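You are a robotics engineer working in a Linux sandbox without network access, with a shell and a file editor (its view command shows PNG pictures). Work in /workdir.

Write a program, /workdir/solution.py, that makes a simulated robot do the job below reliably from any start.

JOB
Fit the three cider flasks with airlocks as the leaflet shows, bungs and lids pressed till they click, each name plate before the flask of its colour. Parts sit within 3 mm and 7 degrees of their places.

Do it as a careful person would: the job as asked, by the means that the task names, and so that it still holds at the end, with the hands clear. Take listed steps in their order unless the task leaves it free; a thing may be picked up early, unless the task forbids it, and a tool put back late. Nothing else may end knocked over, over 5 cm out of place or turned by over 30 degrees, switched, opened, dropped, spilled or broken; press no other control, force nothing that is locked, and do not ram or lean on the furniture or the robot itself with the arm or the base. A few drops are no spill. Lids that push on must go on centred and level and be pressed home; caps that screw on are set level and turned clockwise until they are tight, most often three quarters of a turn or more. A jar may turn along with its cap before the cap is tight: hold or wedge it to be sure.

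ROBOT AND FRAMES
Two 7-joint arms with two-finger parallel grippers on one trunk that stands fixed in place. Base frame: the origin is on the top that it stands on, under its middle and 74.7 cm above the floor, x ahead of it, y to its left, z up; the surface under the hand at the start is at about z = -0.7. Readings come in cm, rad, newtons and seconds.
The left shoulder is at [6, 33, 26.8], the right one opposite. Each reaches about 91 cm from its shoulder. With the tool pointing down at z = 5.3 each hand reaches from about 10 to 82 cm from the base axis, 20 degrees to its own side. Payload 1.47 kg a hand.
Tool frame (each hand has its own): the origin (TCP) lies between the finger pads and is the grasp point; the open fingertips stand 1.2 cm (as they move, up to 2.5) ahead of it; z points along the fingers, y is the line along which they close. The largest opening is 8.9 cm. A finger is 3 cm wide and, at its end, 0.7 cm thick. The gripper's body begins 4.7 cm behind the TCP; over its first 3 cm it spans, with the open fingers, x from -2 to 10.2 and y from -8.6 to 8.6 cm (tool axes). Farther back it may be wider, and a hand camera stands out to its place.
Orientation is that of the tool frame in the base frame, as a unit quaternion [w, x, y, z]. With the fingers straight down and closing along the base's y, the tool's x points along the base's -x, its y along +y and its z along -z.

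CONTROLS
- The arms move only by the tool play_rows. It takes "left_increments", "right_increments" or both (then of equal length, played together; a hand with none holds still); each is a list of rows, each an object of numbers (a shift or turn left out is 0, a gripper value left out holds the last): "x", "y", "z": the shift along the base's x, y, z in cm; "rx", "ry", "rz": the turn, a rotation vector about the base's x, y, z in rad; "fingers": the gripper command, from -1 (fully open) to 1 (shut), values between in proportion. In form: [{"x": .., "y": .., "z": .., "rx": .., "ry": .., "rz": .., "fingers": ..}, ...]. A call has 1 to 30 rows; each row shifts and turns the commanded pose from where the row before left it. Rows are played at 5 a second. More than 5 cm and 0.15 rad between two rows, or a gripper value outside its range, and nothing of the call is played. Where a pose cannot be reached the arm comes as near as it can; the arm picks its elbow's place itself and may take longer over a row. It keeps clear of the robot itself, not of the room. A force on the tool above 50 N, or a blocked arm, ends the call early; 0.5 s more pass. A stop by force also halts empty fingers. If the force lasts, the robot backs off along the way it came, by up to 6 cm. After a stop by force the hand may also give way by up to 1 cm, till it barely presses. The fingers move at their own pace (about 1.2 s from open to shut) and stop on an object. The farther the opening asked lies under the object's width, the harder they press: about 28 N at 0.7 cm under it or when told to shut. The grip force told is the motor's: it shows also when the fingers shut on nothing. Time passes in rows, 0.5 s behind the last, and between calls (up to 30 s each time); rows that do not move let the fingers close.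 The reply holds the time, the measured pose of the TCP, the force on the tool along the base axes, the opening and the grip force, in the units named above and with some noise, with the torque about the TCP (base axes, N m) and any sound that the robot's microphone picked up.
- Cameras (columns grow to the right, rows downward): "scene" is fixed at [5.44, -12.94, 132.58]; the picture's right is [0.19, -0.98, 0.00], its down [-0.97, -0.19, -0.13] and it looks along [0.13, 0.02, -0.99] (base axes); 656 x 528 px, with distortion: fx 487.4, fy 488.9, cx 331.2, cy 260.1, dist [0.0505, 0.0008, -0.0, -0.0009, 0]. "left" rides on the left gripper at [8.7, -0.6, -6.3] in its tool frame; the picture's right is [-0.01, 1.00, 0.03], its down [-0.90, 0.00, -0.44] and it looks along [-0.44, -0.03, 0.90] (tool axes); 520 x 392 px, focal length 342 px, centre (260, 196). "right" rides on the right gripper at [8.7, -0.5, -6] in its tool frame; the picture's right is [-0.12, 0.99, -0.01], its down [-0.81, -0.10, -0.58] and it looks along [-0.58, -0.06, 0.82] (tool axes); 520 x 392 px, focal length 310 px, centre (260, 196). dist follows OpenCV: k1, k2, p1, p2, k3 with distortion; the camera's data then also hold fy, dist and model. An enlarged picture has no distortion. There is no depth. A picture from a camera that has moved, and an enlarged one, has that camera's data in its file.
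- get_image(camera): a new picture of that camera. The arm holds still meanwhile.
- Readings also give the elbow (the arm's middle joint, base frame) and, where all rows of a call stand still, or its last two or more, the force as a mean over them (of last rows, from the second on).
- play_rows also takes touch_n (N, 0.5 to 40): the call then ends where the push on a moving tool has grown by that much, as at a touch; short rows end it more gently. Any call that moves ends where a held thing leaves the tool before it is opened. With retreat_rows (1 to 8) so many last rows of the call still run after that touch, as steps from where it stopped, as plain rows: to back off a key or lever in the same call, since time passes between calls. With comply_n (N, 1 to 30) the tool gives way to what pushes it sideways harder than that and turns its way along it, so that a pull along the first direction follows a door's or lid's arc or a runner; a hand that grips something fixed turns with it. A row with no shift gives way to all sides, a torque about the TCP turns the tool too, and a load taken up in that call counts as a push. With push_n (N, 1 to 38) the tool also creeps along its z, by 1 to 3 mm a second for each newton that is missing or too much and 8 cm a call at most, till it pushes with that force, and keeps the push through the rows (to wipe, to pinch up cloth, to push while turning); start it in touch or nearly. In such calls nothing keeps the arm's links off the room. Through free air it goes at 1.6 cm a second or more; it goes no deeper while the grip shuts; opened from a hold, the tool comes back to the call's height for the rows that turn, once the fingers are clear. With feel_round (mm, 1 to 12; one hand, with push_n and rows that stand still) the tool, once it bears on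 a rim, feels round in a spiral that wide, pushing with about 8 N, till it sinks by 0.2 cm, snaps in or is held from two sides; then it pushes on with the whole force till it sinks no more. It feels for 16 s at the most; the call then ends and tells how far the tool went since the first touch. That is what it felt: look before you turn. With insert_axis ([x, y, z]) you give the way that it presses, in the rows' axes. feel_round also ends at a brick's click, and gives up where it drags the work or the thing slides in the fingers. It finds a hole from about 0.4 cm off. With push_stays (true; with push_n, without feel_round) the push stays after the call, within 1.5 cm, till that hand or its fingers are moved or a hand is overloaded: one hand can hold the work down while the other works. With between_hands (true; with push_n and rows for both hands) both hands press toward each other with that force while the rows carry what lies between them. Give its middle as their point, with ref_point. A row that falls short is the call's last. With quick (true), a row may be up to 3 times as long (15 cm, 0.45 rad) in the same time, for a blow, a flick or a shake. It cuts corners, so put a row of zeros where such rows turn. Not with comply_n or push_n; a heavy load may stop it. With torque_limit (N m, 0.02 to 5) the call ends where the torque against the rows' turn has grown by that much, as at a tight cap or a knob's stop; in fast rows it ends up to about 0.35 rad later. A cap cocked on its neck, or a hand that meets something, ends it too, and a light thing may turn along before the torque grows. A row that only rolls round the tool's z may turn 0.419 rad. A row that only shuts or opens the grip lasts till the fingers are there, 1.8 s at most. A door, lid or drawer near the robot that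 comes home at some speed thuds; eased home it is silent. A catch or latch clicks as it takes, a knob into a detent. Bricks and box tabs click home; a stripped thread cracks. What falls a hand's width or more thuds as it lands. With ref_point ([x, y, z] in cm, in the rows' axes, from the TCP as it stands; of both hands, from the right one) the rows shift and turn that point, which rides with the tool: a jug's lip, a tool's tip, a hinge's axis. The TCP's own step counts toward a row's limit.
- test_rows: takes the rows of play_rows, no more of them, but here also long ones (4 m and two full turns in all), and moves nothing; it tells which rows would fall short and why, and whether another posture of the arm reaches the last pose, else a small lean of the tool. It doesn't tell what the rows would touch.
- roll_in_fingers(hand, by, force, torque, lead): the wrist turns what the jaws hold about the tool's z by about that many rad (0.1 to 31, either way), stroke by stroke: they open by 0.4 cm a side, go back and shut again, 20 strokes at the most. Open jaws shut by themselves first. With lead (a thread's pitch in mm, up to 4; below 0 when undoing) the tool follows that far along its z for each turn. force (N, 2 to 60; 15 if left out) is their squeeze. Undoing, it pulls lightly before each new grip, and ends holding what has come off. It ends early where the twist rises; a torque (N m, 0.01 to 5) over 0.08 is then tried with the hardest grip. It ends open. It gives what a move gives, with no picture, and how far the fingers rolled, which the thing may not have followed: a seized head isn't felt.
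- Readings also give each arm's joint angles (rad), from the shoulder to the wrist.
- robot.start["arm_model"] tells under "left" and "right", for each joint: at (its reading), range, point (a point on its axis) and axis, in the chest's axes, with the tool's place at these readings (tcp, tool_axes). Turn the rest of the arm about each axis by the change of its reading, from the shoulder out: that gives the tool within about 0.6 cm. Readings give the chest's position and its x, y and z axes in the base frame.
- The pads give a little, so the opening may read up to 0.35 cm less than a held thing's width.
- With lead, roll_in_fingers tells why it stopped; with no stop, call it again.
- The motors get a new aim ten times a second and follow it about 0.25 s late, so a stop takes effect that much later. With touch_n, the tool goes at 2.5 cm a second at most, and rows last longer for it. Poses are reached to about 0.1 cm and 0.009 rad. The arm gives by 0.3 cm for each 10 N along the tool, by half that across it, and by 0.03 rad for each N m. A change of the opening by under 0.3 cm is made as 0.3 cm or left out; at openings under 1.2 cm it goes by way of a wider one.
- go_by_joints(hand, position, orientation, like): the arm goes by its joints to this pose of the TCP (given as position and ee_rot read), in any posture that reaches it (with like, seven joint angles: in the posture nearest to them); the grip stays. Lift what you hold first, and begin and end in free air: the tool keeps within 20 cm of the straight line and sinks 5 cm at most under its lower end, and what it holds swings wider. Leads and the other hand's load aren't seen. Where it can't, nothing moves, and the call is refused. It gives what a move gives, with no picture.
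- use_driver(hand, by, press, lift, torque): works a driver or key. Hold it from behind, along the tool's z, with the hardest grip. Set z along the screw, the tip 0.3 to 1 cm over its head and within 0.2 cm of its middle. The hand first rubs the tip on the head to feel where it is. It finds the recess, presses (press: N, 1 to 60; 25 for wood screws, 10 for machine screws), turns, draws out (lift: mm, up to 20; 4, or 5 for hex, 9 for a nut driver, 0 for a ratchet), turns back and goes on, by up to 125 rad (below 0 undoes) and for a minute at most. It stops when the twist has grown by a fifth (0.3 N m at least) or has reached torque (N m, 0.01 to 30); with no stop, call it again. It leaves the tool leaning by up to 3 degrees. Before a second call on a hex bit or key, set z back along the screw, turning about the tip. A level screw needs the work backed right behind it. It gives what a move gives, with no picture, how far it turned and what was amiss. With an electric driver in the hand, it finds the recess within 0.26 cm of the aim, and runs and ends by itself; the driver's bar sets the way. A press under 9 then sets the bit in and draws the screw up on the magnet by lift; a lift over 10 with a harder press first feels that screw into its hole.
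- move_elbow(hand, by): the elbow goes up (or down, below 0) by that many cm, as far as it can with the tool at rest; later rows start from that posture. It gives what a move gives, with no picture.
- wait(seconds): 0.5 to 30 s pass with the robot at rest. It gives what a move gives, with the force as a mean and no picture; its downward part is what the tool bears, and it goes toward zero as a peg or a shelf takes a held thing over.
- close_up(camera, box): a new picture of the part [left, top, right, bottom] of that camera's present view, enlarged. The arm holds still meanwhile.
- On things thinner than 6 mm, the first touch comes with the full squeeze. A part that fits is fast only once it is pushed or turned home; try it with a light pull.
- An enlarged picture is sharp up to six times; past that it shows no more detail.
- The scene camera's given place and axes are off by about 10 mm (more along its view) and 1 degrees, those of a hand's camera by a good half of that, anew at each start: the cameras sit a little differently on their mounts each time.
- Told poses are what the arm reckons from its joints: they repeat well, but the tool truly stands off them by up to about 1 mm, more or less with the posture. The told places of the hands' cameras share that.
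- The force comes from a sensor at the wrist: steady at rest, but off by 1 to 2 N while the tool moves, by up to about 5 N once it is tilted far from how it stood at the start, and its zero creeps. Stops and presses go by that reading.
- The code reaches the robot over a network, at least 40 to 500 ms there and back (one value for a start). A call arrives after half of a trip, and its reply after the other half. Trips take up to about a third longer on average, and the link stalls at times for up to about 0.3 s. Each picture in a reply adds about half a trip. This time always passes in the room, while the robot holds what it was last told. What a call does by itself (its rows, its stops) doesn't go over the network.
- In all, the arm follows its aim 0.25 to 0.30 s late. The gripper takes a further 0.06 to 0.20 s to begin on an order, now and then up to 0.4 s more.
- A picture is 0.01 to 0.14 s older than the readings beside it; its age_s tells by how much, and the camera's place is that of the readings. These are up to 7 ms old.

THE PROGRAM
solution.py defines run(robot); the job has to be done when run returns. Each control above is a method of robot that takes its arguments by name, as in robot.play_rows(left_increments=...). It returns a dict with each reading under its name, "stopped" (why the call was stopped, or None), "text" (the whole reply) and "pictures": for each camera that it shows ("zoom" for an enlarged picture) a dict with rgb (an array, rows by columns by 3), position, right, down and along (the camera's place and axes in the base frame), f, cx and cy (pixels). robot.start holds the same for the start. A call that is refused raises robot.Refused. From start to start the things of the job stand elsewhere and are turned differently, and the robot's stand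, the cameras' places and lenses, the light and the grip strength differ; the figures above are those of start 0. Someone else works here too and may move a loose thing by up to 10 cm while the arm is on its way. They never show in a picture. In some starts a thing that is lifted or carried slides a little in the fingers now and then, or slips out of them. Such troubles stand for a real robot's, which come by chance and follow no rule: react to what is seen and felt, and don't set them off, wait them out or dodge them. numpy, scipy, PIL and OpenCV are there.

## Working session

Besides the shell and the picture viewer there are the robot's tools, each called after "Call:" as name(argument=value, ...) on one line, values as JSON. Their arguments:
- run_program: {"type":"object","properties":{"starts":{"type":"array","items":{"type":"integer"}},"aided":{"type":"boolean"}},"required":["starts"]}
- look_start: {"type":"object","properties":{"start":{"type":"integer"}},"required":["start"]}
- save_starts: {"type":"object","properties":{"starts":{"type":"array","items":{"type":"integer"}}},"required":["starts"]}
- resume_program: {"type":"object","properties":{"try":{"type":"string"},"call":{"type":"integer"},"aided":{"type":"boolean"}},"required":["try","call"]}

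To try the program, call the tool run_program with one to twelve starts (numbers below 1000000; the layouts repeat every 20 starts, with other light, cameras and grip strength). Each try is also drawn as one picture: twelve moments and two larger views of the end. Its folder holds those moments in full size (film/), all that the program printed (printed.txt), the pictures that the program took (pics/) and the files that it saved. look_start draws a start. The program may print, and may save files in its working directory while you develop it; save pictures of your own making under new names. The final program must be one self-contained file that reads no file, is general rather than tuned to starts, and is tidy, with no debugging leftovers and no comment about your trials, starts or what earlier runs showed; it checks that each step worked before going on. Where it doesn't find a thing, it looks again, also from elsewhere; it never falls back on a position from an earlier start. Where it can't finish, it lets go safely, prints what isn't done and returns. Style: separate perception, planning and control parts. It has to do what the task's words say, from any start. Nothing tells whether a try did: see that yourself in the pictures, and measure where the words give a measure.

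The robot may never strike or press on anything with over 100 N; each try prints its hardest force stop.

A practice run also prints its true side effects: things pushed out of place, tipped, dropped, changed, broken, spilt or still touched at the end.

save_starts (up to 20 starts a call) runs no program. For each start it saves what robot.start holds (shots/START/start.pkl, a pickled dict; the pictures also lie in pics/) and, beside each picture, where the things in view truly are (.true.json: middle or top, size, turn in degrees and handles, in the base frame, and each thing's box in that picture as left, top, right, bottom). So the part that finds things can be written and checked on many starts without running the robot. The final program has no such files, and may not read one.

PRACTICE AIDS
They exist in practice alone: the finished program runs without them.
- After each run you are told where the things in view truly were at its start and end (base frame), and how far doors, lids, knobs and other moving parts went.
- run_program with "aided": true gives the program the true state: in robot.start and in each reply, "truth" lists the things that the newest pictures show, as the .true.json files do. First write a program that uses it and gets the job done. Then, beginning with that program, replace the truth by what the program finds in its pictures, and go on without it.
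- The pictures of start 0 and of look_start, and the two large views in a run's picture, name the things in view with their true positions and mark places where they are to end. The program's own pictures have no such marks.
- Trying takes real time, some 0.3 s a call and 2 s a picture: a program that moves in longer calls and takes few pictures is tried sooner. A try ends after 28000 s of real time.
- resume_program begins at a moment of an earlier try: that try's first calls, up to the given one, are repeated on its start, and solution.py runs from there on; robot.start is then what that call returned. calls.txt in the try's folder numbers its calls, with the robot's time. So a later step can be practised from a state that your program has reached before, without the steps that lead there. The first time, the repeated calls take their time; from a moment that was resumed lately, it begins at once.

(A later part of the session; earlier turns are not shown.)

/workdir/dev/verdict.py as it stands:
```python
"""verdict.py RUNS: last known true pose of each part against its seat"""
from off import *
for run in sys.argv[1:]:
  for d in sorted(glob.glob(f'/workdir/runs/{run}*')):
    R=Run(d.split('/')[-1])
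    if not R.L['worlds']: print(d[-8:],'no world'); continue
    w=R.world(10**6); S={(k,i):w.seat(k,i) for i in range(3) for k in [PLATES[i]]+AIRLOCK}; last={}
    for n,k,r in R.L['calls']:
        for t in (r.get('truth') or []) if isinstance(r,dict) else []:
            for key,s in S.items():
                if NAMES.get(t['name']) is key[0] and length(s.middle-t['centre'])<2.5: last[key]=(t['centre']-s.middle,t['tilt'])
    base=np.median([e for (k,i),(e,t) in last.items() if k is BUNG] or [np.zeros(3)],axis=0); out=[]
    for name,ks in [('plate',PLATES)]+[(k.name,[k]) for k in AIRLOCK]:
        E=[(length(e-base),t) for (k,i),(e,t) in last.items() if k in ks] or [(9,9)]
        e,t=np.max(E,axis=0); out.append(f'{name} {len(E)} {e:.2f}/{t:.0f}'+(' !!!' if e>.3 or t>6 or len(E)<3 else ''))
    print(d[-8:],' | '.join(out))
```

Call:
run_program(starts=[240,241,242,243,244,246,247,248,249,250,252,255], aided=true)

```text
start 240: the program ran to its end; ended at 874 s after 486 calls; force stops 0; side effects: none; picture: runs/061_start240/film.png
truly, at the start (base frame, cm): airlock cup middle [12.2, 18.9, 3.5], turned -90.0 degrees; airlock bell middle [51.8, -4.0, 1.3], turned 164.0 degrees; red name plate middle [46.0, -51.7, 2.4], turned 125.0 degrees; airlock cup middle [20.2, 29.0, 3.5], turned -64.0 degrees; airlock bell middle [20.0, 3.9, 1.3], turned 67.0 degrees; yellow name plate middle [50.8, -58.5, 2.4], turned 124.0 degrees; airlock cup middle [40.7, 14.2, 3.5], turned -90.0 degrees; airlock bell middle [47.5, -73.9, 1.3], turned -82.0 degrees; green name plate middle [55.7, -65.3, 2.4], turned 125.0 degrees; rubber bung middle [44.6, 23.0, 0.9], turned 4.0 degrees; airlock lid middle [61.2, -28.2, 0.6], turned 39.0 degrees;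 rubber bung middle [50.4, 15.3, 0.9], turned -137.0 degrees; airlock lid middle [39.5, 5.9, 0.6], turned 137.0 degrees; rubber bung middle [65.4, -35.5, 0.9], turned 60.0 degrees; airlock lid middle [63.3, -53.7, 0.6], turned -141.0 degrees; airlock rest middle [28.9, 11.3, 0.8], turned -80.0 degrees
truly, at the end (base frame, cm): airlock cup middle [37.4, -9.1, 21.3], turned -141.0 degrees; airlock bell middle [37.4, -9.2, 23.8], turned 175.0 degrees; red name plate middle [27.0, -11.0, 2.3], turned 100.0 degrees; airlock cup middle [39.8, -22.3, 21.3], turned 98.0 degrees; airlock bell middle [39.8, -22.3, 23.8], turned 19.0 degrees; yellow name plate middle [29.5, -24.2, 2.3], turned -80.0 degrees; airlock cup middle [42.2, -35.4, 21.3], turned -64.0 degrees; green name plate middle [31.9, -37.3, 2.3], turned -80.0 degrees; rubber bung middle [39.8, -22.3, 18.3], turned -48.0 degrees; airlock lid middle [37.4, -9.1, 25.5], turned 70.0 degrees; rubber bung middle [37.4, -9.1, 18.3], turned -171.0 degrees; airlock lid middle [39.8, -22.3, 25.5], turned 103.0 degrees; rubber bung middle [42.1, -35.4, 18.3], turned 56.0 degrees; airlock lid middle [42.2, -35.4, 25.5], turned -124.0 degrees
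Setback: the cup has been moved.
All three flasks are fitted.

start 241: the program did not end by itself; ended at 1936 s after 527 calls; force stops 0; side effects: none; picture: runs/061_start241/film.png
truly, at the start (base frame, cm): airlock cup middle [55.7, 42.5, 2.8], turned -101.0 degrees; airlock bell middle [72.9, 31.8, 0.9], turned 159.0 degrees; red name plate middle [26.1, 6.6, 1.9], turned -155.0 degrees; airlock cup middle [92.1, 47.8, 2.8], turned 39.0 degrees; airlock bell middle [65.8, 58.3, 0.9], turned 160.0 degrees; yellow name plate middle [13.1, 0.5, 1.9], turned -155.0 degrees; airlock cup middle [86.6, 63.5, 2.8], turned -115.0 degrees; airlock bell middle [75.7, 16.0, 0.9], turned 0.0 degrees; green name plate middle [19.6, 3.5, 1.9], turned 25.0 degrees; rubber bung middle [21.0, 18.9, 0.6], turned -36.0 degrees; airlock lid middle [63.1, 9.6, 0.4], turned 86.0 degrees; rubber bung middle [-6.4, 22.0, 0.6], turned 130.0 degrees; airlock lid middle [9.9, -12.1, 0.4], turned -27.0 degrees; rubber bung middle [82.5, 24.9, 0.6], turned -158.0 degrees; airlock lid middle [46.4, -3.4, 0.4], turned 74.0 degrees; slotted block middle [19.6, 3.5, 0.0], turned -155.0 degrees
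truly, at the end (base frame, cm): airlock cup middle [55.7, 42.5, 2.8], turned -101.0 degrees; airlock bell middle [72.9, 31.8, 0.9], turned 159.0 degrees; red name plate middle [52.0, 36.1, 1.8], turned -149.0 degrees; airlock cup middle [92.1, 47.8, 2.8], turned 39.0 degrees; airlock bell middle [65.8, 58.3, 0.9], turned 160.0 degrees; yellow name plate middle [42.1, 30.3, 1.8], turned 31.0 degrees; airlock cup middle [86.6, 63.5, 2.8], turned -115.0 degrees; airlock bell middle [75.7, 16.0, 0.9], turned 0.0 degrees; green name plate middle [32.1, 24.3, 1.8], turned -149.0 degrees; rubber bung middle [56.7, 28.3, 15.6], turned -62.0 degrees; airlock lid middle [63.1, 9.6, 0.4], turned 86.0 degrees; rubber bung middle [36.8, 16.6, 15.6], turned 25.0 degrees; airlock lid middle [9.9, -12.1, 0.4], turned -27.0 degrees; rubber bung middle [46.7, 22.4, 15.6], turned -158.0 degrees; airlock lid middle [46.4, -3.4, 0.4], turned 74.0 degrees
Setback: the red name plate has been moved.
Setback: the red name plate has been moved.
Setback: the red name plate has been moved.
Setback: the cup does not lie as it was seen.
Traceback (most recent call last):
  File "solution.py", line 2607, in run
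    try: _run(robot)
         ~~~~^^^^^^^
  File "solution.py", line 2592, in run
    job.work()
    ~~~~~~~~^^
  File "solution.py", line 2578, in work
    self.fill(kind, flask)
    ~~~~~~~~~^^^^^^^^^^^^^
  File "solution.py", line 2566, in fill
    if (kind, flask) in self.world.fitted or not (transfer := self.plan(kind, flask)):
                                                              ~~~~~~~~~^^^^^^^^^^^^^
  File "solution.py", line 2529, in plan
    self.scout.search([])
    ~~~~~~~~~~~~~~~~~^^^^
  File "solution.py", line 2268, in search
    self.driver.withdraw()
    ~~~~~~~~~~~~~~~~~~~~^^
  File "solution.py", line 2132, in withdraw
    self.park(arm)
    ~~~~~~~~~^^^^^
  File "solution.py", line 2127, in park
    self.travel(arm, arm.parking)
    ~~~~~~~~~~~^^^^^^^^^^^^^^^^^^
  File "solution.py", line 2118, in travel
    self.swing(arm, stop)
    ~~~~~~~~~~^^^^^^^^^^^
  File "solution.py", line 2095, in swing
    unhindered = not self.call("go_by_joints", hand=arm.side, position=track[-1, :3, 3].tolist(),
                     ~~~~~~~~~^^^^^^^^^^^^^^^^^^^^^^^^^^^^^^^^^^^^^^^^^^^^^^^^^^^^^^^^^^^^^^^^^^^
  File "solution.py", line 1989, in call
    reply = getattr(self.robot, control)(**arguments)
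  File "/workdir/dev/rec.py", line 18, in f
    try: r=getattr(s.r,n)(**k)
           ~~~~~~~~~~~~~~^^^^^
  File "/workdir/dev/rec.py", line 4, in h
    def h(*a): raise KeyboardInterrupt('watchdog')
               ^^^^^^^^^^^^^^^^^^^^^^^^^^^^^^^^^^^
KeyboardInterrupt: watchdog

start 242: the program ran to its end; ended at 814 s after 514 calls; force stops 0; side effects: none; picture: runs/061_start242/film.png
truly, at the start (base frame, cm): airlock cup middle [34.3, 22.4, 3.4], turned -179.0 degrees; airlock bell middle [21.8, -58.5, 1.3], turned 177.0 degrees; red name plate middle [37.6, -53.7, 2.4], turned 69.0 degrees; airlock cup middle [33.4, 4.7, 1.5], turned 88.0 degrees; airlock bell middle [12.3, 16.4, 1.3], turned 148.0 degrees; yellow name plate middle [34.8, -60.8, 2.4], turned -111.0 degrees; airlock cup middle [19.7, -6.1, 1.5], turned 109.0 degrees; airlock bell middle [13.2, -1.7, 1.3], turned 71.0 degrees; green name plate middle [32.1, -68.0, 2.4], turned -111.0 degrees; rubber bung middle [43.3, -8.6, 1.0], turned 88.0 degrees; airlock lid middle [46.1, -31.3, 0.7], turned 120.0 degrees; airlock lid middle [28.9, -76.4, 0.7], turned 178.0 degrees; rubber bung middle [0.7, 10.0, 1.0], turned 127.0 degrees; airlock lid middle [44.9, -77.3, 0.7], turned -91.0 degrees; airlock rest middle [21.1, 6.0, 0.9], turned -88.0 degrees; leaflet middle [57.8, 10.0, 13.2], turned -82.0 degrees
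truly, at the end (base frame, cm): airlock cup middle [27.3, -28.8, 19.7], turned -100.0 degrees; airlock bell middle [28.1, -41.1, 22.1], turned -151.0 degrees; red name plate middle [16.9, -17.1, 2.3], turned 94.0 degrees; airlock cup middle [26.5, -16.5, 19.7], turned -27.0 degrees; airlock bell middle [27.3, -29.1, 22.1], turned 120.0 degrees; yellow name plate middle [17.7, -29.4, 2.3], turned 94.0 degrees; airlock cup middle [28.1, -41.1, 19.7], turned 4.0 degrees; green name plate middle [18.5, -41.6, 2.3], turned 93.0 degrees; rubber bung middle [26.5, -16.5, 16.9], turned 93.0 degrees; airlock lid middle [27.3, -28.8, 23.6], turned 65.0 degrees; rubber bung middle [28.1, -41.1, 16.9], turned 26.0 degrees; airlock lid middle [26.5, -16.5, 23.6], turned -88.0 degrees; rubber bung middle [27.3, -28.8, 16.9], turned 56.0 degrees; airlock lid middle [28.1, -41.1, 23.6], turned 154.0 degrees
All three flasks are fitted.

start 243: the program ran to its end; ended at 777 s after 506 calls; force stops 0; side effects: none; picture: runs/061_start243/film.png
truly, at the start (base frame, cm): airlock cup middle [9.4, 4.9, 3.6], turned 150.0 degrees; airlock bell middle [46.5, 4.6, 1.6], turned 153.0 degrees; red name plate middle [15.3, -76.7, 2.7], turned 73.0 degrees; airlock cup middle [42.5, -27.6, 3.6], turned 42.0 degrees; airlock bell middle [46.6, -15.1, 1.6], turned 132.0 degrees; yellow name plate middle [17.5, -69.6, 2.7], turned 73.0 degrees; airlock cup middle [37.2, 3.6, 1.8], turned -94.0 degrees; airlock bell middle [19.3, 8.9, 1.6], turned 164.0 degrees; green name plate middle [19.6, -62.4, 2.7], turned -109.0 degrees; rubber bung middle [44.8, -36.3, 1.3], turned -66.0 degrees; airlock lid middle [50.1, 12.5, 1.1], turned -168.0 degrees; rubber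 bung middle [46.1, -45.2, 1.3], turned 66.0 degrees; airlock lid middle [41.1, -1.5, 1.1], turned -128.0 degrees; rubber bung middle [34.3, -68.4, 1.3], turned 104.0 degrees; airlock lid middle [41.1, -59.1, 1.1], turned 13.0 degrees; slotted block middle [17.5, -69.6, 0.6], turned -107.0 degrees
truly, at the end (base frame, cm): airlock cup middle [29.9, -21.2, 19.6], turned 159.0 degrees; airlock bell middle [29.8, -21.3, 21.9], turned 129.0 degrees; red name plate middle [20.5, -20.3, 2.6], turned 85.0 degrees; airlock cup middle [27.7, -45.1, 19.6], turned 6.0 degrees; yellow name plate middle [19.4, -32.3, 2.6], turned -96.0 degrees; airlock cup middle [28.8, -33.2, 19.6], turned 143.0 degrees; green name plate middle [18.2, -44.3, 2.6], turned -96.0 degrees; rubber bung middle [28.8, -33.2, 16.9], turned -11.0 degrees; airlock lid middle [28.8, -33.2, 23.4], turned 142.0 degrees; rubber bung middle [29.9, -21.2, 16.9], turned 107.0 degrees; airlock lid middle [29.9, -21.2, 23.4], turned -156.0 degrees; rubber bung middle [27.6, -45.1, 16.9], turned 126.0 degrees; airlock lid middle [27.7, -45.1, 23.4], turned 24.0 degrees
All three flasks are fitted.

start 244: the program ran to its end; ended at 881 s after 529 calls; force stops 0; side effects: none; picture: runs/061_start244/film.png
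truly, at the start (base frame, cm): airlock cup middle [47.2, -5.6, 3.4], turned 6.0 degrees; airlock bell middle [44.7, 19.4, 1.3], turned 87.0 degrees; airlock cup middle [47.6, 2.7, 3.4], turned -165.0 degrees; yellow name plate middle [35.5, -70.6, 2.4], turned 98.0 degrees; airlock cup middle [15.3, 3.7, 3.4], turned 36.0 degrees; airlock bell middle [20.5, 13.1, 1.3], turned 114.0 degrees; green name plate middle [36.6, -78.4, 2.4], turned -82.0 degrees; rubber bung middle [48.4, -16.2, 1.0], turned -119.0 degrees; airlock lid middle [46.9, -22.3, 0.7], turned -31.0 degrees; rubber bung middle [49.8, -47.7, 1.0], turned 174.0 degrees; airlock lid middle [34.8, 23.7, 0.7], turned -149.0 degrees; rubber bung middle [52.1, -64.2, 1.0], turned -92.0 degrees; airlock lid middle [54.8, -25.3, 0.7], turned 96.0 degrees; airlock rest middle [31.3, 8.3, 0.9], turned -76.0 degrees; leaflet middle [69.1, 13.4, 13.4], turned -87.0 degrees
truly, at the end (base frame, cm): airlock cup middle [37.0, -41.0, 20.3], turned -35.0 degrees; airlock bell middle [36.5, -28.2, 22.7], turned 44.0 degrees; red name plate middle [25.8, -16.1, 2.3], turned 93.0 degrees; airlock cup middle [35.7, -15.6, 20.3], turned 167.0 degrees; yellow name plate middle [26.5, -28.7, 2.3], turned -87.0 degrees; airlock cup middle [36.4, -28.2, 20.3], turned -37.0 degrees; airlock bell middle [35.7, -15.4, 22.7], turned 76.0 degrees; green name plate middle [27.0, -41.5, 2.3], turned 93.0 degrees; rubber bung middle [36.4, -28.3, 17.5], turned -134.0 degrees; airlock lid middle [35.7, -15.6, 24.3], turned -13.0 degrees; rubber bung middle [35.7, -15.6, 17.5], turned -137.0 degrees; airlock lid middle [36.4, -28.2, 24.3], turned 153.0 degrees; rubber bung middle [37.0, -41.0, 17.5], turned -71.0 degrees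; airlock lid middle [37.0, -41.0, 24.3], turned 61.0 degrees
All three flasks are fitted.

start 246: the program ran to its end; ended at 958 s after 546 calls; force stops 0; side effects: tf rest was pushed out of place; picture: runs/061_start246/film.png
truly, at the start (base frame, cm): airlock cup middle [52.0, 15.4, 3.4], turned 28.0 degrees; red name plate middle [39.0, -57.2, 2.4], turned 87.0 degrees; airlock bell middle [23.2, -65.4, 1.4], turned -43.0 degrees; yellow name plate middle [38.6, -64.5, 2.4], turned -93.0 degrees; airlock cup middle [42.9, 3.8, 3.4], turned 71.0 degrees; airlock bell middle [32.5, 26.9, 1.4], turned 178.0 degrees; green name plate middle [38.2, -71.8, 2.4], turned -93.0 degrees; rubber bung middle [52.1, -47.4, 1.1], turned -85.0 degrees; airlock lid middle [47.9, -4.5, 0.9], turned -71.0 degrees; rubber bung middle [49.8, -59.6, 1.1], turned 72.0 degrees; airlock lid middle [57.5, -18.3, 0.9], turned -110.0 degrees; rubber bung middle [36.1, 10.3, 1.1], turned -135.0 degrees; airlock lid middle [58.1, -64.8, 0.9], turned 150.0 degrees; leaflet middle [67.6, 19.9, 13.6], turned -83.0 degrees; slotted block middle [38.6, -64.5, 0.5], turned -93.0 degrees
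truly, at the end (base frame, cm): red name plate middle [27.4, -13.7, 2.3], turned -83.0 degrees; airlock cup middle [39.5, -35.8, 19.0], turned -60.0 degrees; yellow name plate middle [28.8, -25.4, 2.3], turned 97.0 degrees; green name plate middle [30.3, -37.0, 2.3], turned 97.0 degrees; rubber bung middle [38.0, -24.2, 16.3], turned -50.0 degrees; airlock lid middle [38.0, -24.2, 22.6], turned -93.0 degrees; rubber bung middle [39.4, -35.8, 16.3], turned -58.0 degrees; airlock lid middle [39.5, -35.8, 22.6], turned 173.0 degrees
Setback: the bung has left the fingers.
Setback: the cup has left the fingers.
All three flasks are fitted.

start 247: the program ran to its end; ended at 1179 s after 789 calls; force stops 0; side effects: none; picture: runs/061_start247/film.png
truly, at the start (base frame, cm): airlock cup middle [36.4, 9.9, 2.8], turned 82.0 degrees; airlock bell middle [14.1, 17.3, 0.8], turned 115.0 degrees; red name plate middle [47.6, -50.6, 1.8], turned 87.0 degrees; airlock cup middle [36.0, 15.4, 1.1], turned 71.0 degrees; airlock bell middle [10.2, -1.9, 0.8], turned 173.0 degrees; yellow name plate middle [47.2, -57.8, 1.8], turned 87.0 degrees; airlock cup middle [49.0, -8.2, 2.8], turned 1.0 degrees; airlock bell middle [27.6, -47.7, 0.8], turned 138.0 degrees; green name plate middle [46.9, -65.1, 1.8], turned 87.0 degrees; rubber bung middle [62.2, -17.5, 0.5], turned -67.0 degrees; airlock lid middle [72.4, -36.7, 0.3], turned 100.0 degrees; rubber bung middle [59.1, -6.9, 0.5], turned 36.0 degrees; airlock lid middle [50.4, 3.5, 0.3], turned -79.0 degrees; rubber bung middle [45.8, 18.0, 0.5], turned 69.0 degrees; airlock lid middle [65.0, -50.8, 0.3], turned -72.0 degrees; airlock rest middle [26.0, 18.4, 0.4], turned -103.0 degrees
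truly, at the end (base frame, cm): airlock cup middle [37.6, -9.2, 18.3], turned 63.0 degrees; airlock bell middle [39.9, -20.7, 20.5], turned 56.0 degrees; red name plate middle [28.6, -11.1, 1.7], turned -79.0 degrees; airlock cup middle [39.9, -20.6, 18.3], turned -58.0 degrees; yellow name plate middle [30.9, -22.5, 1.7], turned -78.0 degrees; airlock cup middle [42.2, -32.1, 18.3], turned -32.0 degrees; green name plate middle [33.2, -33.9, 1.7], turned -79.0 degrees; rubber bung middle [42.2, -32.1, 15.7], turned -87.0 degrees; airlock lid middle [37.6, -9.2, 21.9], turned 147.0 degrees; rubber bung middle [37.5, -9.2, 15.7], turned 49.0 degrees; airlock lid middle [39.9, -20.6, 21.9], turned -94.0 degrees; rubber bung middle [39.9, -20.6, 15.7], turned 35.0 degrees; airlock lid middle [42.2, -32.1, 21.9], turned -60.0 degrees
Setback: the bell is not home.
Setback: the fingers have not closed on the bell.
Setback: the bell does not go into its place.
Setback: the bell does not go into its place.
Setback: the bell does not go into its place.
Setback: the bell does not go into its place.
All three flasks are fitted.

start 248: the program ran to its end; ended at 896 s after 520 calls; force stops 0; side effects: none; picture: runs/061_start248/film.png
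truly, at the start (base frame, cm): airlock cup middle [43.0, 35.0, 3.6], turned 62.0 degrees; airlock bell middle [52.1, -3.1, 1.6], turned 22.0 degrees; red name plate middle [41.8, -40.9, 2.6], turned 101.0 degrees; airlock cup middle [11.7, 20.3, 3.6], turned 70.0 degrees; airlock bell middle [23.6, 34.7, 1.6], turned 9.0 degrees; yellow name plate middle [40.4, -33.5, 2.6], turned -79.0 degrees; airlock cup middle [47.9, 25.8, 3.6], turned 85.0 degrees; airlock bell middle [13.7, 11.4, 1.6], turned -69.0 degrees; green name plate middle [38.9, -26.2, 2.6], turned 103.0 degrees; rubber bung middle [54.0, -34.9, 1.3], turned 5.0 degrees; airlock lid middle [46.9, -19.6, 1.0], turned -117.0 degrees; rubber bung middle [26.2, 51.3, 1.3], turned -19.0 degrees; airlock lid middle [51.3, 9.7, 1.0], turned -158.0 degrees; rubber bung middle [42.7, -48.1, 1.3], turned -37.0 degrees; airlock lid middle [40.3, 23.3, 1.0], turned -71.0 degrees; airlock rest middle [33.3, 37.2, 1.2], turned -90.0 degrees
truly, at the end (base frame, cm): airlock cup middle [35.0, 0.0, 19.6], turned 14.0 degrees; red name plate middle [26.3, 12.6, 2.5], turned -94.0 degrees; airlock cup middle [34.3, -12.0, 19.6], turned 21.0 degrees; airlock bell middle [34.2, -12.1, 21.9], turned -90.0 degrees; yellow name plate middle [25.7, 0.7, 2.5], turned 86.0 degrees; airlock cup middle [35.8, 12.0, 19.6], turned 68.0 degrees; green name plate middle [24.8, -11.4, 2.5], turned -93.0 degrees; rubber bung middle [35.8, 12.0, 16.9], turned 59.0 degrees; airlock lid middle [34.3, -12.0, 23.4], turned -120.0 degrees; rubber bung middle [35.0, 0.1, 16.9], turned -116.0 degrees; airlock lid middle [35.8, 12.0, 23.4], turned -162.0 degrees; rubber bung middle [34.2, -11.9, 16.9], turned 20.0 degrees; airlock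 lid middle [35.0, 0.0, 23.4], turned -108.0 degrees
Setback: the bell has left the fingers.
All three flasks are fitted.

start 249: the program ran to its end; ended at 1382 s after 735 calls; force stops 0; side effects: none; picture: runs/061_start249/film.png
truly, at the start (base frame, cm): airlock cup middle [2.8, 19.4, 4.2], turned 75.0 degrees; airlock bell middle [36.7, 4.2, 1.9], turned -86.0 degrees; red name plate middle [66.5, -58.5, 3.1], turned 127.0 degrees; airlock cup middle [46.2, -5.9, 4.2], turned 26.0 degrees; airlock bell middle [48.7, 0.7, 1.9], turned 41.0 degrees; yellow name plate middle [61.4, -51.8, 3.1], turned 127.0 degrees; airlock cup middle [32.1, 23.9, 4.2], turned 54.0 degrees; airlock bell middle [19.4, 22.9, 1.9], turned 66.0 degrees; green name plate middle [56.3, -45.1, 3.1], turned 127.0 degrees; rubber bung middle [27.1, 9.6, 1.6], turned -145.0 degrees; airlock lid middle [64.3, -35.9, 1.3], turned 155.0 degrees; rubber bung middle [50.9, -14.5, 1.6], turned 64.0 degrees; airlock lid middle [37.5, 14.4, 1.3], turned 126.0 degrees; rubber bung middle [48.4, -48.7, 1.6], turned -155.0 degrees; airlock lid middle [71.5, -34.5, 1.3], turned -99.0 degrees; leaflet middle [50.7, 27.2, 13.5], turned -56.0 degrees
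truly, at the end (base frame, cm): airlock cup middle [40.0, -18.6, 22.1], turned -11.0 degrees; red name plate middle [23.6, -13.6, 3.0], turned 126.0 degrees; airlock cup middle [47.7, -29.7, 22.1], turned 63.0 degrees; yellow name plate middle [31.3, -24.6, 3.0], turned -55.0 degrees; airlock cup middle [32.3, -7.5, 22.1], turned 14.0 degrees; green name plate middle [36.0, -39.1, 1.3], turned 122.0 degrees; rubber bung middle [40.0, -18.6, 19.1], turned -160.0 degrees; airlock lid middle [32.3, -7.5, 26.4], turned -160.0 degrees; rubber bung middle [32.3, -7.5, 19.1], turned 50.0 degrees; airlock lid middle [40.0, -18.6, 26.4], turned 100.0 degrees; rubber bung middle [47.7, -29.7, 19.1], turned -109.0 degrees; airlock lid middle [47.7, -29.7, 26.4], turned -97.0 degrees
Setback: the green name plate has left the fingers.
Setback: the bung has been moved.
Setback: the green name plate is not where it was left.
Setback: the green name plate does not lie as it was seen.
Setback: the green name plate does not lie as it was seen.
Setback: the green name plate has been moved.
Setback: the green name plate does not lie as it was seen.
Setback: the green name plate does not lie as it was seen.
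Setback: the green name plate has been moved.
Setback: the green name plate does not lie as it was seen.
Setback: the fingers have not closed on the green name plate.
Setback: the fingers have not closed on the green name plate.
Setback: the cup has left the fingers.
Setback: the bell has left the fingers.
Setback: the lid has left the fingers.
Setback: the lid has left the fingers.
Not done: the name plate of the right flask.

start 250: the program ran to its end; ended at 843 s after 531 calls; force stops 0; side effects: none; picture: runs/061_start250/film.png
truly, at the start (base frame, cm): airlock cup middle [88.9, 5.3, 3.2], turned -41.0 degrees; airlock bell middle [57.0, -8.7, 1.3], turned -134.0 degrees; red name plate middle [10.0, 14.4, 2.3], turned 25.0 degrees; airlock cup middle [73.6, -17.3, 3.2], turned 134.0 degrees; airlock bell middle [44.4, 21.8, 1.3], turned -95.0 degrees; airlock cup middle [41.6, -9.9, 3.2], turned -149.0 degrees; airlock bell middle [74.9, 18.1, 1.3], turned 55.0 degrees; green name plate middle [3.4, 11.3, 2.3], turned 25.0 degrees; rubber bung middle [22.0, -7.6, 1.0], turned 101.0 degrees; airlock lid middle [10.7, -19.4, 0.7], turned -141.0 degrees; rubber bung middle [31.9, -8.3, 1.0], turned -108.0 degrees; airlock lid middle [51.1, -12.4, 0.7], turned -175.0 degrees; rubber bung middle [-6.9, -9.9, 1.0], turned -7.0 degrees; airlock lid middle [31.7, -17.5, 0.7], turned -158.0 degrees; airlock rest middle [65.1, 4.7, 2.2], turned 178.0 degrees; slotted block middle [10.0, 14.4, 0.3], turned -155.0 degrees
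truly, at the end (base frame, cm): airlock cup middle [33.7, 1.6, 18.7], turned 169.0 degrees; red name plate middle [45.3, 10.7, 2.2], turned 179.0 degrees; airlock cup middle [45.4, 1.5, 18.7], turned 164.0 degrees; airlock bell middle [22.1, 1.7, 20.9], turned -136.0 degrees; yellow name plate middle [33.7, 10.7, 2.2], turned 179.0 degrees; airlock cup middle [22.1, 1.7, 18.7], turned -134.0 degrees; green name plate middle [22.0, 10.8, 2.2], turned 0.0 degrees; rubber bung middle [45.3, 1.5, 16.1], turned 131.0 degrees; airlock lid middle [22.1, 1.7, 22.3], turned -91.0 degrees; rubber bung middle [33.7, 1.6, 16.1], turned -90.0 degrees; airlock lid middle [33.7, 1.6, 22.3], turned -144.0 degrees; rubber bung middle [22.0, 1.7, 16.1], turned 7.0 degrees; airlock lid middle [45.4, 1.5, 22.3], turned -136.0 degrees
Setback: the bell has been moved.
All three flasks are fitted.

start 252: the program ran to its end; ended at 1031 s after 596 calls; force stops 0; side effects: none; picture: runs/061_start252/film.png
truly, at the start (base frame, cm): airlock cup middle [41.4, -7.6, 3.3], turned 140.0 degrees; airlock bell middle [25.7, 24.8, 1.3], turned 147.0 degrees; red name plate middle [28.7, -59.4, 2.4], turned 147.0 degrees; airlock cup middle [49.8, -7.6, 3.3], turned 55.0 degrees; airlock bell middle [12.3, 2.2, 1.3], turned 76.0 degrees; yellow name plate middle [22.5, -55.4, 2.4], turned -33.0 degrees; airlock cup middle [32.6, 17.1, 3.3], turned -34.0 degrees; airlock bell middle [46.3, -37.0, 1.3], turned -133.0 degrees; rubber bung middle [55.2, -8.4, 1.0], turned -17.0 degrees; airlock lid middle [45.8, 11.1, 0.8], turned 86.0 degrees; rubber bung middle [62.4, -30.6, 1.0], turned 47.0 degrees; airlock lid middle [46.1, -52.9, 0.8], turned 116.0 degrees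; rubber bung middle [38.2, 10.5, 1.0], turned -127.0 degrees; airlock lid middle [42.1, -70.8, 0.8], turned 10.0 degrees; leaflet middle [59.6, 20.5, 12.5], turned -79.0 degrees; slotted block middle [22.5, -55.4, 0.4], turned -33.0 degrees
truly, at the end (base frame, cm): airlock cup middle [30.8, -13.2, 19.0], turned 123.0 degrees; airlock bell middle [33.3, -24.7, 21.3], turned 103.0 degrees; red name plate middle [21.8, -15.2, 2.3], turned 102.0 degrees; airlock cup middle [35.9, -36.2, 19.0], turned 22.0 degrees; yellow name plate middle [24.3, -26.7, 2.3], turned 102.0 degrees; airlock cup middle [33.3, -24.7, 19.0], turned -82.0 degrees; green name plate middle [26.8, -38.3, 2.3], turned -78.0 degrees; rubber bung middle [30.8, -13.1, 16.4], turned -39.0 degrees; airlock lid middle [33.3, -24.7, 22.8], turned 59.0 degrees; rubber bung middle [35.9, -36.3, 16.4], turned 48.0 degrees; airlock lid middle [30.8, -13.2, 22.8], turned -172.0 degrees; rubber bung middle [33.3, -24.7, 16.4], turned -163.0 degrees; airlock lid middle [35.9, -36.2, 22.8], turned 52.0 degrees
Setback: the bung is not home.
Setback: the bell has been moved.
All three flasks are fitted.

start 255: the program ran to its end; ended at 1128 s after 558 calls; force stops 0; side effects: none; picture: runs/061_start255/film.png
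truly, at the start (base frame, cm): airlock bell middle [36.0, 8.8, 1.6], turned -92.0 degrees; red name plate middle [17.1, -46.1, 2.8], turned 120.0 degrees; airlock cup middle [35.6, 19.7, 3.8], turned -5.0 degrees; airlock bell middle [52.5, -8.9, 1.6], turned 129.0 degrees; yellow name plate middle [21.2, -53.2, 2.8], turned -58.0 degrees; airlock bell middle [40.6, -55.6, 1.6], turned -156.0 degrees; green name plate middle [25.3, -60.2, 2.8], turned -60.0 degrees; rubber bung middle [44.3, 5.5, 1.3], turned -124.0 degrees; airlock lid middle [43.4, -3.1, 1.0], turned -157.0 degrees; rubber bung middle [44.8, -16.1, 1.3], turned 110.0 degrees; airlock lid middle [33.9, -76.3, 1.0], turned -97.0 degrees; rubber bung middle [60.0, -36.2, 1.3], turned -74.0 degrees; airlock lid middle [49.2, -27.3, 1.0], turned 152.0 degrees; airlock rest middle [23.7, 9.5, 1.2], turned -94.0 degrees; leaflet middle [64.4, 15.6, 13.4], turned -82.0 degrees
truly, at the end (base frame, cm): airlock cup middle [36.8, -39.7, 21.2], turned 82.0 degrees; airlock bell middle [35.3, -26.6, 23.7], turned -128.0 degrees; red name plate middle [23.4, -14.9, 2.7], turned 97.0 degrees; airlock cup middle [35.3, -26.7, 21.2], turned -61.0 degrees; yellow name plate middle [25.1, -27.9, 2.7], turned 97.0 degrees; airlock cup middle [33.7, -13.7, 21.2], turned -102.0 degrees; green name plate middle [26.6, -40.9, 2.7], turned -83.0 degrees; rubber bung middle [35.2, -26.7, 18.3], turned -156.0 degrees; airlock lid middle [35.3, -26.7, 25.4], turned -166.0 degrees; rubber bung middle [33.7, -13.7, 18.3], turned 104.0 degrees; airlock lid middle [36.8, -39.7, 25.4], turned -68.0 degrees; rubber bung middle [36.8, -39.7, 18.3], turned -82.0 degrees; airlock lid middle [33.7, -13.7, 25.4], turned -157.0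 degrees
Setback: the bell has left the fingers.
Setback: the bell has left the fingers.
Setback: the bell does not lie as it was seen.
Setback: the lid has left the fingers.
All three flasks are fitted.
```

```bash
cd /workdir/dev; python verdict.py 061
```

```text
start240 plate 3 0.13/0 | bung 3 0.10/0 | cup 3 0.10/0 | bell 3 0.05/0 | lid 3 0.10/0
start241 plate 3 0.12/0 | bung 3 0.09/0 | cup 1 9.00/9 !!! | bell 1 9.00/9 !!! | lid 1 9.00/9 !!!
start242 plate 3 0.13/0 | bung 3 0.09/0 | cup 3 0.10/0 | bell 3 0.32/0 !!! | lid 3 0.13/0
start243 plate 3 0.12/0 | bung 3 0.05/0 | cup 3 0.06/0 | bell 3 0.24/0 | lid 3 0.07/0
start244 plate 3 0.15/0 | bung 3 0.10/0 | cup 3 0.11/0 | bell 3 0.30/0 | lid 3 0.11/0
start246 plate 3 0.07/0 | bung 3 0.08/0 | cup 3 0.08/0 | bell 3 0.11/0 | lid 3 0.03/0
start247 plate 3 0.13/0 | bung 3 0.12/0 | cup 3 0.07/0 | bell 3 0.18/0 | lid 3 0.11/0
start248 plate 3 0.13/0 | bung 3 0.05/0 | cup 3 0.13/0 | bell 3 0.20/0 | lid 3 0.14/0
start249 plate 3 2.32/32 !!! | bung 3 0.06/0 | cup 3 0.06/0 | bell 3 0.20/0 | lid 3 0.07/0
start250 plate 3 0.22/0 | bung 3 0.12/0 | cup 3 0.12/0 | bell 3 0.03/0 | lid 3 0.13/0
start252 plate 3 0.10/0 | bung 3 0.10/0 | cup 3 0.06/0 | bell 3 0.10/0 | lid 3 0.06/0
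start255 plate 3 0.13/0 | bung 3 0.10/0 | cup 3 0.10/0 | bell 3 0.28/0 | lid 3 0.11/0
```

```bash
cd /workdir/dev; cat liddrop.py verdict.py; python verdict.py 054 | cut -c1-120
```

```text
"""true shift of the bell when a lid is let go and pressed, in the tool's level axes"""
from off import *
np.set_printoptions(formatter={'float':lambda x:'%+.2f'%x})
for run in sys.argv[1:]:
  for d in sorted(glob.glob(f'/workdir/runs/{run}*')):
    try: L=pickle.load(open(d+'/log.pkl','rb'))
    except Exception: continue
    C=L['calls']
    for i,(n,k,r) in enumerate(C):
        if n!='play_rows' or not isinstance(r,dict) or not isinstance(C[i-1][2],dict): continue
        h='left' if 'left_increments' in k else 'right'
        if 'fingers' not in k[h+'_increments'][0]: continue
        p=np.array(r[h+'_position'])
        def tr(j): return {t['name'].split()[-1]:t for t in C[j][2].get('truth') or [] if length((t['centre']-p)[:2])<3 and t['centre'][2]>12}
        a,b=tr(i-1),tr(i)
        if 'lid' not in a or 'cup' not in a or C[i-1][2][h+'_gripper_force']<5: continue
        w,x,y,z=r[h+'_ee_rot']; M=Rotation.from_quat([x,y,z,w]).as_matrix(); yy=unit(M[:,1]*(1,1,0)); xx=np.cross(yy,-Z); A=np.array([xx,yy,Z]).T
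        j0=max(j for j in range(i) if C[j][0]=='get_image')+1
        rel=np.mean([np.subtract(tr(j)['lid']['centre'],C[j][2][h+'_position']) for j in range(j0,i)],0)
        S=lambda u,v:(np.subtract(u['centre'],v['centre'])@A)[:2]
        e=tr(min(i+5,len(C)-1)); s=L['worlds'][max(L['worlds'])]['rack'][2]
        print(d[-3:],i+1,h[0],'s%.2f'%s,'t%+3d'%np.degrees(np.arcsin(M[:,2]@xx)),'w%.2f'%(C[i-1][2][h+'_gripper_width']/s),'lid',((rel+C[i-1][2][h+'_position']-a['cup']['centre'])@A)[:2],a['lid']['tilt'],'fall %.1f'%(a['lid']['centre'][2]-b['lid']['centre'][2]),
              *(['bell',S(a['bell'],a['cup']),'shift',S(b['bell'],a['bell']),b['bell']['tilt'],'end',S(e['bell'],e['cup'])] if 'bell' in a and 'bell' in e else []))
"""verdict.py RUNS: last known true pose of each part against its seat"""
from off import *
for run in sys.argv[1:]:
  for d in sorted(glob.glob(f'/workdir/runs/{run}*')):
    R=Run(d.split('/')[-1])
    if not R.L['worlds']: print(d[-8:],'no world'); continue
    w=R.world(10**6); S={(k,i):w.seat(k,i) for i in range(3) for k in [PLATES[i]]+AIRLOCK}; last={}
    for n,k,r in R.L['calls']:
        for t in (r.get('truth') or []) if isinstance(r,dict) else []:
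            for key,s in S.items():
                if NAMES.get(t['name']) is key[0] and length(s.middle-t['centre'])<2.5: last[key]=(t['centre']-s.middle,t['tilt'])
    base=np.median([e for (k,i),(e,t) in last.items() if k is BUNG] or [np.zeros(3)],axis=0); out=[]
    for name,ks in [('plate',PLATES)]+[(k.name,[k]) for k in AIRLOCK]:
        E=[(length(e-base),t) for (k,i),(e,t) in last.items() if k in ks] or [(9,9)]
        e,t=np.max(E,axis=0); out.append(f'{name} {len(E)} {e:.2f}/{t:.0f}'+(' !!!' if e>.3 or t>6 or len(E)<3 else ''))
    print(d[-8:],' | '.join(out))
start220 plate 3 0.18/0 | bung 3 0.16/0 | cup 3 0.16/0 | bell 3 0.26/0 | lid 3 0.16/0
start221 plate 3 0.15/0 | bung 3 0.09/0 | cup 3 0.09/0 | bell 3 0.50/1 !!! | lid 3 0.10/0
start224 plate 3 0.09/0 | bung 3 0.05/0 | cup 3 0.12/0 | bell 2 0.15/0 !!! | lid 2 0.12/0 !!!
start226 plate 3 0.09/1 | bung 3 0.09/0 | cup 3 0.08/0 | bell 3 0.13/0 | lid 3 0.02/0
start227 plate 3 0.13/0 | bung 3 0.12/0 | cup 3 0.12/0 | bell 3 0.12/0 | lid 3 0.14/0
start228 plate 3 0.13/0 | bung 3 0.05/0 | cup 3 0.15/0 | bell 3 0.14/0 | lid 3 0.16/0
start229 plate 3 0.12/0 | bung 3 0.11/0 | cup 3 0.11/0 | bell 3 0.19/0 | lid 3 0.13/0
start230 plate 3 0.18/0 | bung 2 0.01/0 !!! | cup 2 0.10/0 !!! | bell 2 0.15/0 !!! | lid 2 0.12/0 !!!
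start234 plate 3 0.10/0 | bung 3 0.12/0 | cup 3 0.12/0 | bell 3 0.16/0 | lid 3 0.13/0
start235 plate 3 0.12/0 | bung 3 0.05/0 | cup 3 0.11/0 | bell 3 0.24/0 | lid 3 0.12/0
start237 plate 3 0.17/90 !!! | bung 3 0.14/0 | cup 3 0.16/0 | bell 3 0.10/0 | lid 3 0.15/0
start238 plate 3 0.13/0 | bung 3 0.11/0 | cup 3 0.11/0 | bell 3 0.21/0 | lid 3 0.11/0
```

```bash
cd /workdir/dev; python liddrop.py 061 2>&1 | cut -c1-200
```

```text
240 400 r s1.07 t +0 w4.44 lid [-0.01 +0.01] 0 fall 0.5 bell [+0.00 +0.00] shift [+0.00 +0.00] 0 end [+0.00 +0.00]
240 431 r s1.07 t +0 w4.10 lid [+0.02 -0.06] 1 fall 0.5 bell [+0.04 -0.09] shift [+0.00 +0.00] 0 end [+0.09 +0.04]
240 477 r s1.07 t +0 w3.97 lid [+0.03 +0.06] 1 fall 0.5 bell [-0.03 -0.09] shift [+0.00 +0.00] 0 end [+0.00 +0.00]
242 435 l s0.98 t+14 w4.21 lid [+0.09 -0.03] 0 fall 0.8 bell [-0.04 -0.09] shift [+0.22 +0.00] 0 end [+0.27 -0.13]
242 468 r s0.98 t +0 w4.45 lid [+0.05 -0.07] 0 fall 0.7 bell [-0.05 +0.08] shift [+0.14 -0.03] 0 end [+0.08 +0.05]
242 505 r s0.98 t+14 w4.17 lid [+0.01 -0.00] 0 fall 0.7 bell [-0.09 -0.03] shift [+0.13 -0.06] 0 end [+0.00 +0.00]
243 423 l s0.96 t+14 w4.26 lid [+0.03 -0.03] 0 fall 0.6 bell [+0.00 +0.00] shift [+0.10 +0.02] 0 end [+0.18 +0.13]
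243 461 l s0.96 t +0 w4.17 lid [-0.00 +0.05] 0 fall 0.6 bell [+0.08 +0.12] shift [+0.00 +0.00] 0 end [+0.08 +0.12]
243 497 r s0.96 t +0 w4.30 lid [+0.01 +0.03] 0 fall 0.6 bell [+0.00 +0.00] shift [+0.00 +0.00] 0 end [+0.04 +0.09]
244 419 r s1.01 t +0 w4.40 lid [+0.10 -0.00] 0 fall 0.7 bell [+0.10 +0.01] shift [+0.00 +0.00] 0 end [+0.10 +0.01]
244 470 r s1.01 t-14 w4.25 lid [+0.10 -0.09] 0 fall 0.7 bell [+0.14 -0.03] shift [-0.03 -0.14] 0 end [+0.11 -0.17]
244 520 r s1.01 t +0 w4.12 lid [+0.01 -0.08] 0 fall 0.7 bell [+0.08 -0.12] shift [+0.02 +0.10] 0 end [+0.08 -0.12]
246 473 r s0.94 t +0 w4.40 lid [-0.02 -0.02] 0 fall 0.5 bell [+0.09 -0.11] shift [+0.00 +0.00] 0 end [+0.01 +0.10]
246 507 r s0.94 t +0 w3.85 lid [+0.05 -0.08] 0 fall 0.4 bell [+0.13 -0.05] shift [+0.00 +0.00] 0 end [+0.09 +0.04]
246 537 r s0.94 t +0 w4.27 lid [-0.02 -0.04] 0 fall 0.5 bell [+0.00 +0.00] shift [+0.00 +0.00] 0 end [+0.00 +0.00]
247 712 l s0.93 t +0 w4.20 lid [+0.00 +0.01] 0 fall 0.5 bell [+0.00 +0.00] shift [+0.00 +0.00] 0 end [+0.08 +0.07]
247 745 r s0.93 t +0 w4.12 lid [+0.01 -0.00] 0 fall 0.5 bell [+0.08 +0.07] shift [+0.00 +0.00] 0 end [+0.08 +0.07]
247 780 r s0.93 t +0 w4.43 lid [+0.10 +0.00] 0 fall 0.5 bell [-0.01 -0.10] shift [+0.10 -0.01] 0 end [+0.09 -0.21]
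248 444 l s0.96 t +0 w4.09 lid [+0.02 -0.00] 0 fall 0.6 bell [+0.00 +0.00] shift [+0.10 -0.01] 0 end [+0.10 -0.01]
248 475 l s0.96 t +0 w4.38 lid [+0.00 -0.00] 0 fall 0.7 bell [+0.00 +0.00] shift [+0.00 +0.00] 0 end [+0.08 +0.12]
248 510 l s0.96 t +0 w4.38 lid [+0.06 +0.01] 0 fall 0.6 bell [+0.20 -0.01] shift [+0.01 +0.10] 0 end [+0.11 +0.09]
249 632 r s1.08 t +0 w4.47 lid [+0.04 +0.09] 0 fall 0.7 bell [+0.04 +0.09] shift [+0.00 +0.00] 0 end [+0.00 +0.00]
249 671 r s1.08 t +0 w3.87 lid [+0.04 -0.06] 1 fall 0.7 bell [+0.00 +0.00] shift [+0.00 +0.00] 0 end [-0.01 +0.10]
249 726 r s1.08 t +0 w4.47 lid [+0.01 -0.00] 0 fall 0.7 bell [-0.03 +0.09] shift [+0.00 +0.00] 0 end [+0.06 +0.13]
250 444 r s0.93 t +0 w4.27 lid [-0.07 +0.03] 1 fall 0.7 bell [-0.09 +0.05] shift [+0.00 +0.00] 0 end [+0.00 +0.00]
250 482 l s0.93 t +0 w4.06 lid [-0.01 +0.04] 0 fall 0.6 bell [+0.09 -0.05] shift [-0.09 +0.05] 0 end [-0.09 +0.05]
250 521 l s0.93 t +0 w4.19 lid [+0.03 +0.06] 0 fall 0.6 bell [+0.10 -0.03] shift [+0.00 +0.00] 0 end [+0.00 +0.00]
252 521 r s0.94 t +0 w4.15 lid [-0.01 -0.01] 0 fall 0.6 bell [+0.02 -0.10] shift [+0.00 +0.00] 0 end [+0.00 +0.00]
252 556 r s0.94 t +0 w4.41 lid [-0.02 -0.13] 0 fall 0.7 bell [+0.07 -0.07] shift [+0.00 +0.00] 0 end [+0.07 -0.07]
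252 587 r s0.94 t +0 w4.41 lid [-0.03 +0.01] 0 fall 0.6 bell [+0.00 +0.00] shift [+0.00 +0.00] 0 end [+0.00 +0.00]
255 456 r s1.04 t+14 w4.08 lid [+0.04 -0.00] 1 fall 0.5 bell [-0.10 +0.01] shift [+0.00 +0.00] 0 end [-0.10 +0.01]
255 490 r s1.04 t+14 w4.27 lid [+0.00 -0.00] 0 fall 0.6 bell [-0.09 -0.04] shift [+0.09 +0.04] 0 end [+0.00 +0.00]
255 549 r s1.04 t +0 w4.08 lid [+0.08 -0.01] 0 fall 0.6 bell [+0.05 -0.13] shift [+0.09 -0.04] 0 end [+0.15 -0.17]
```

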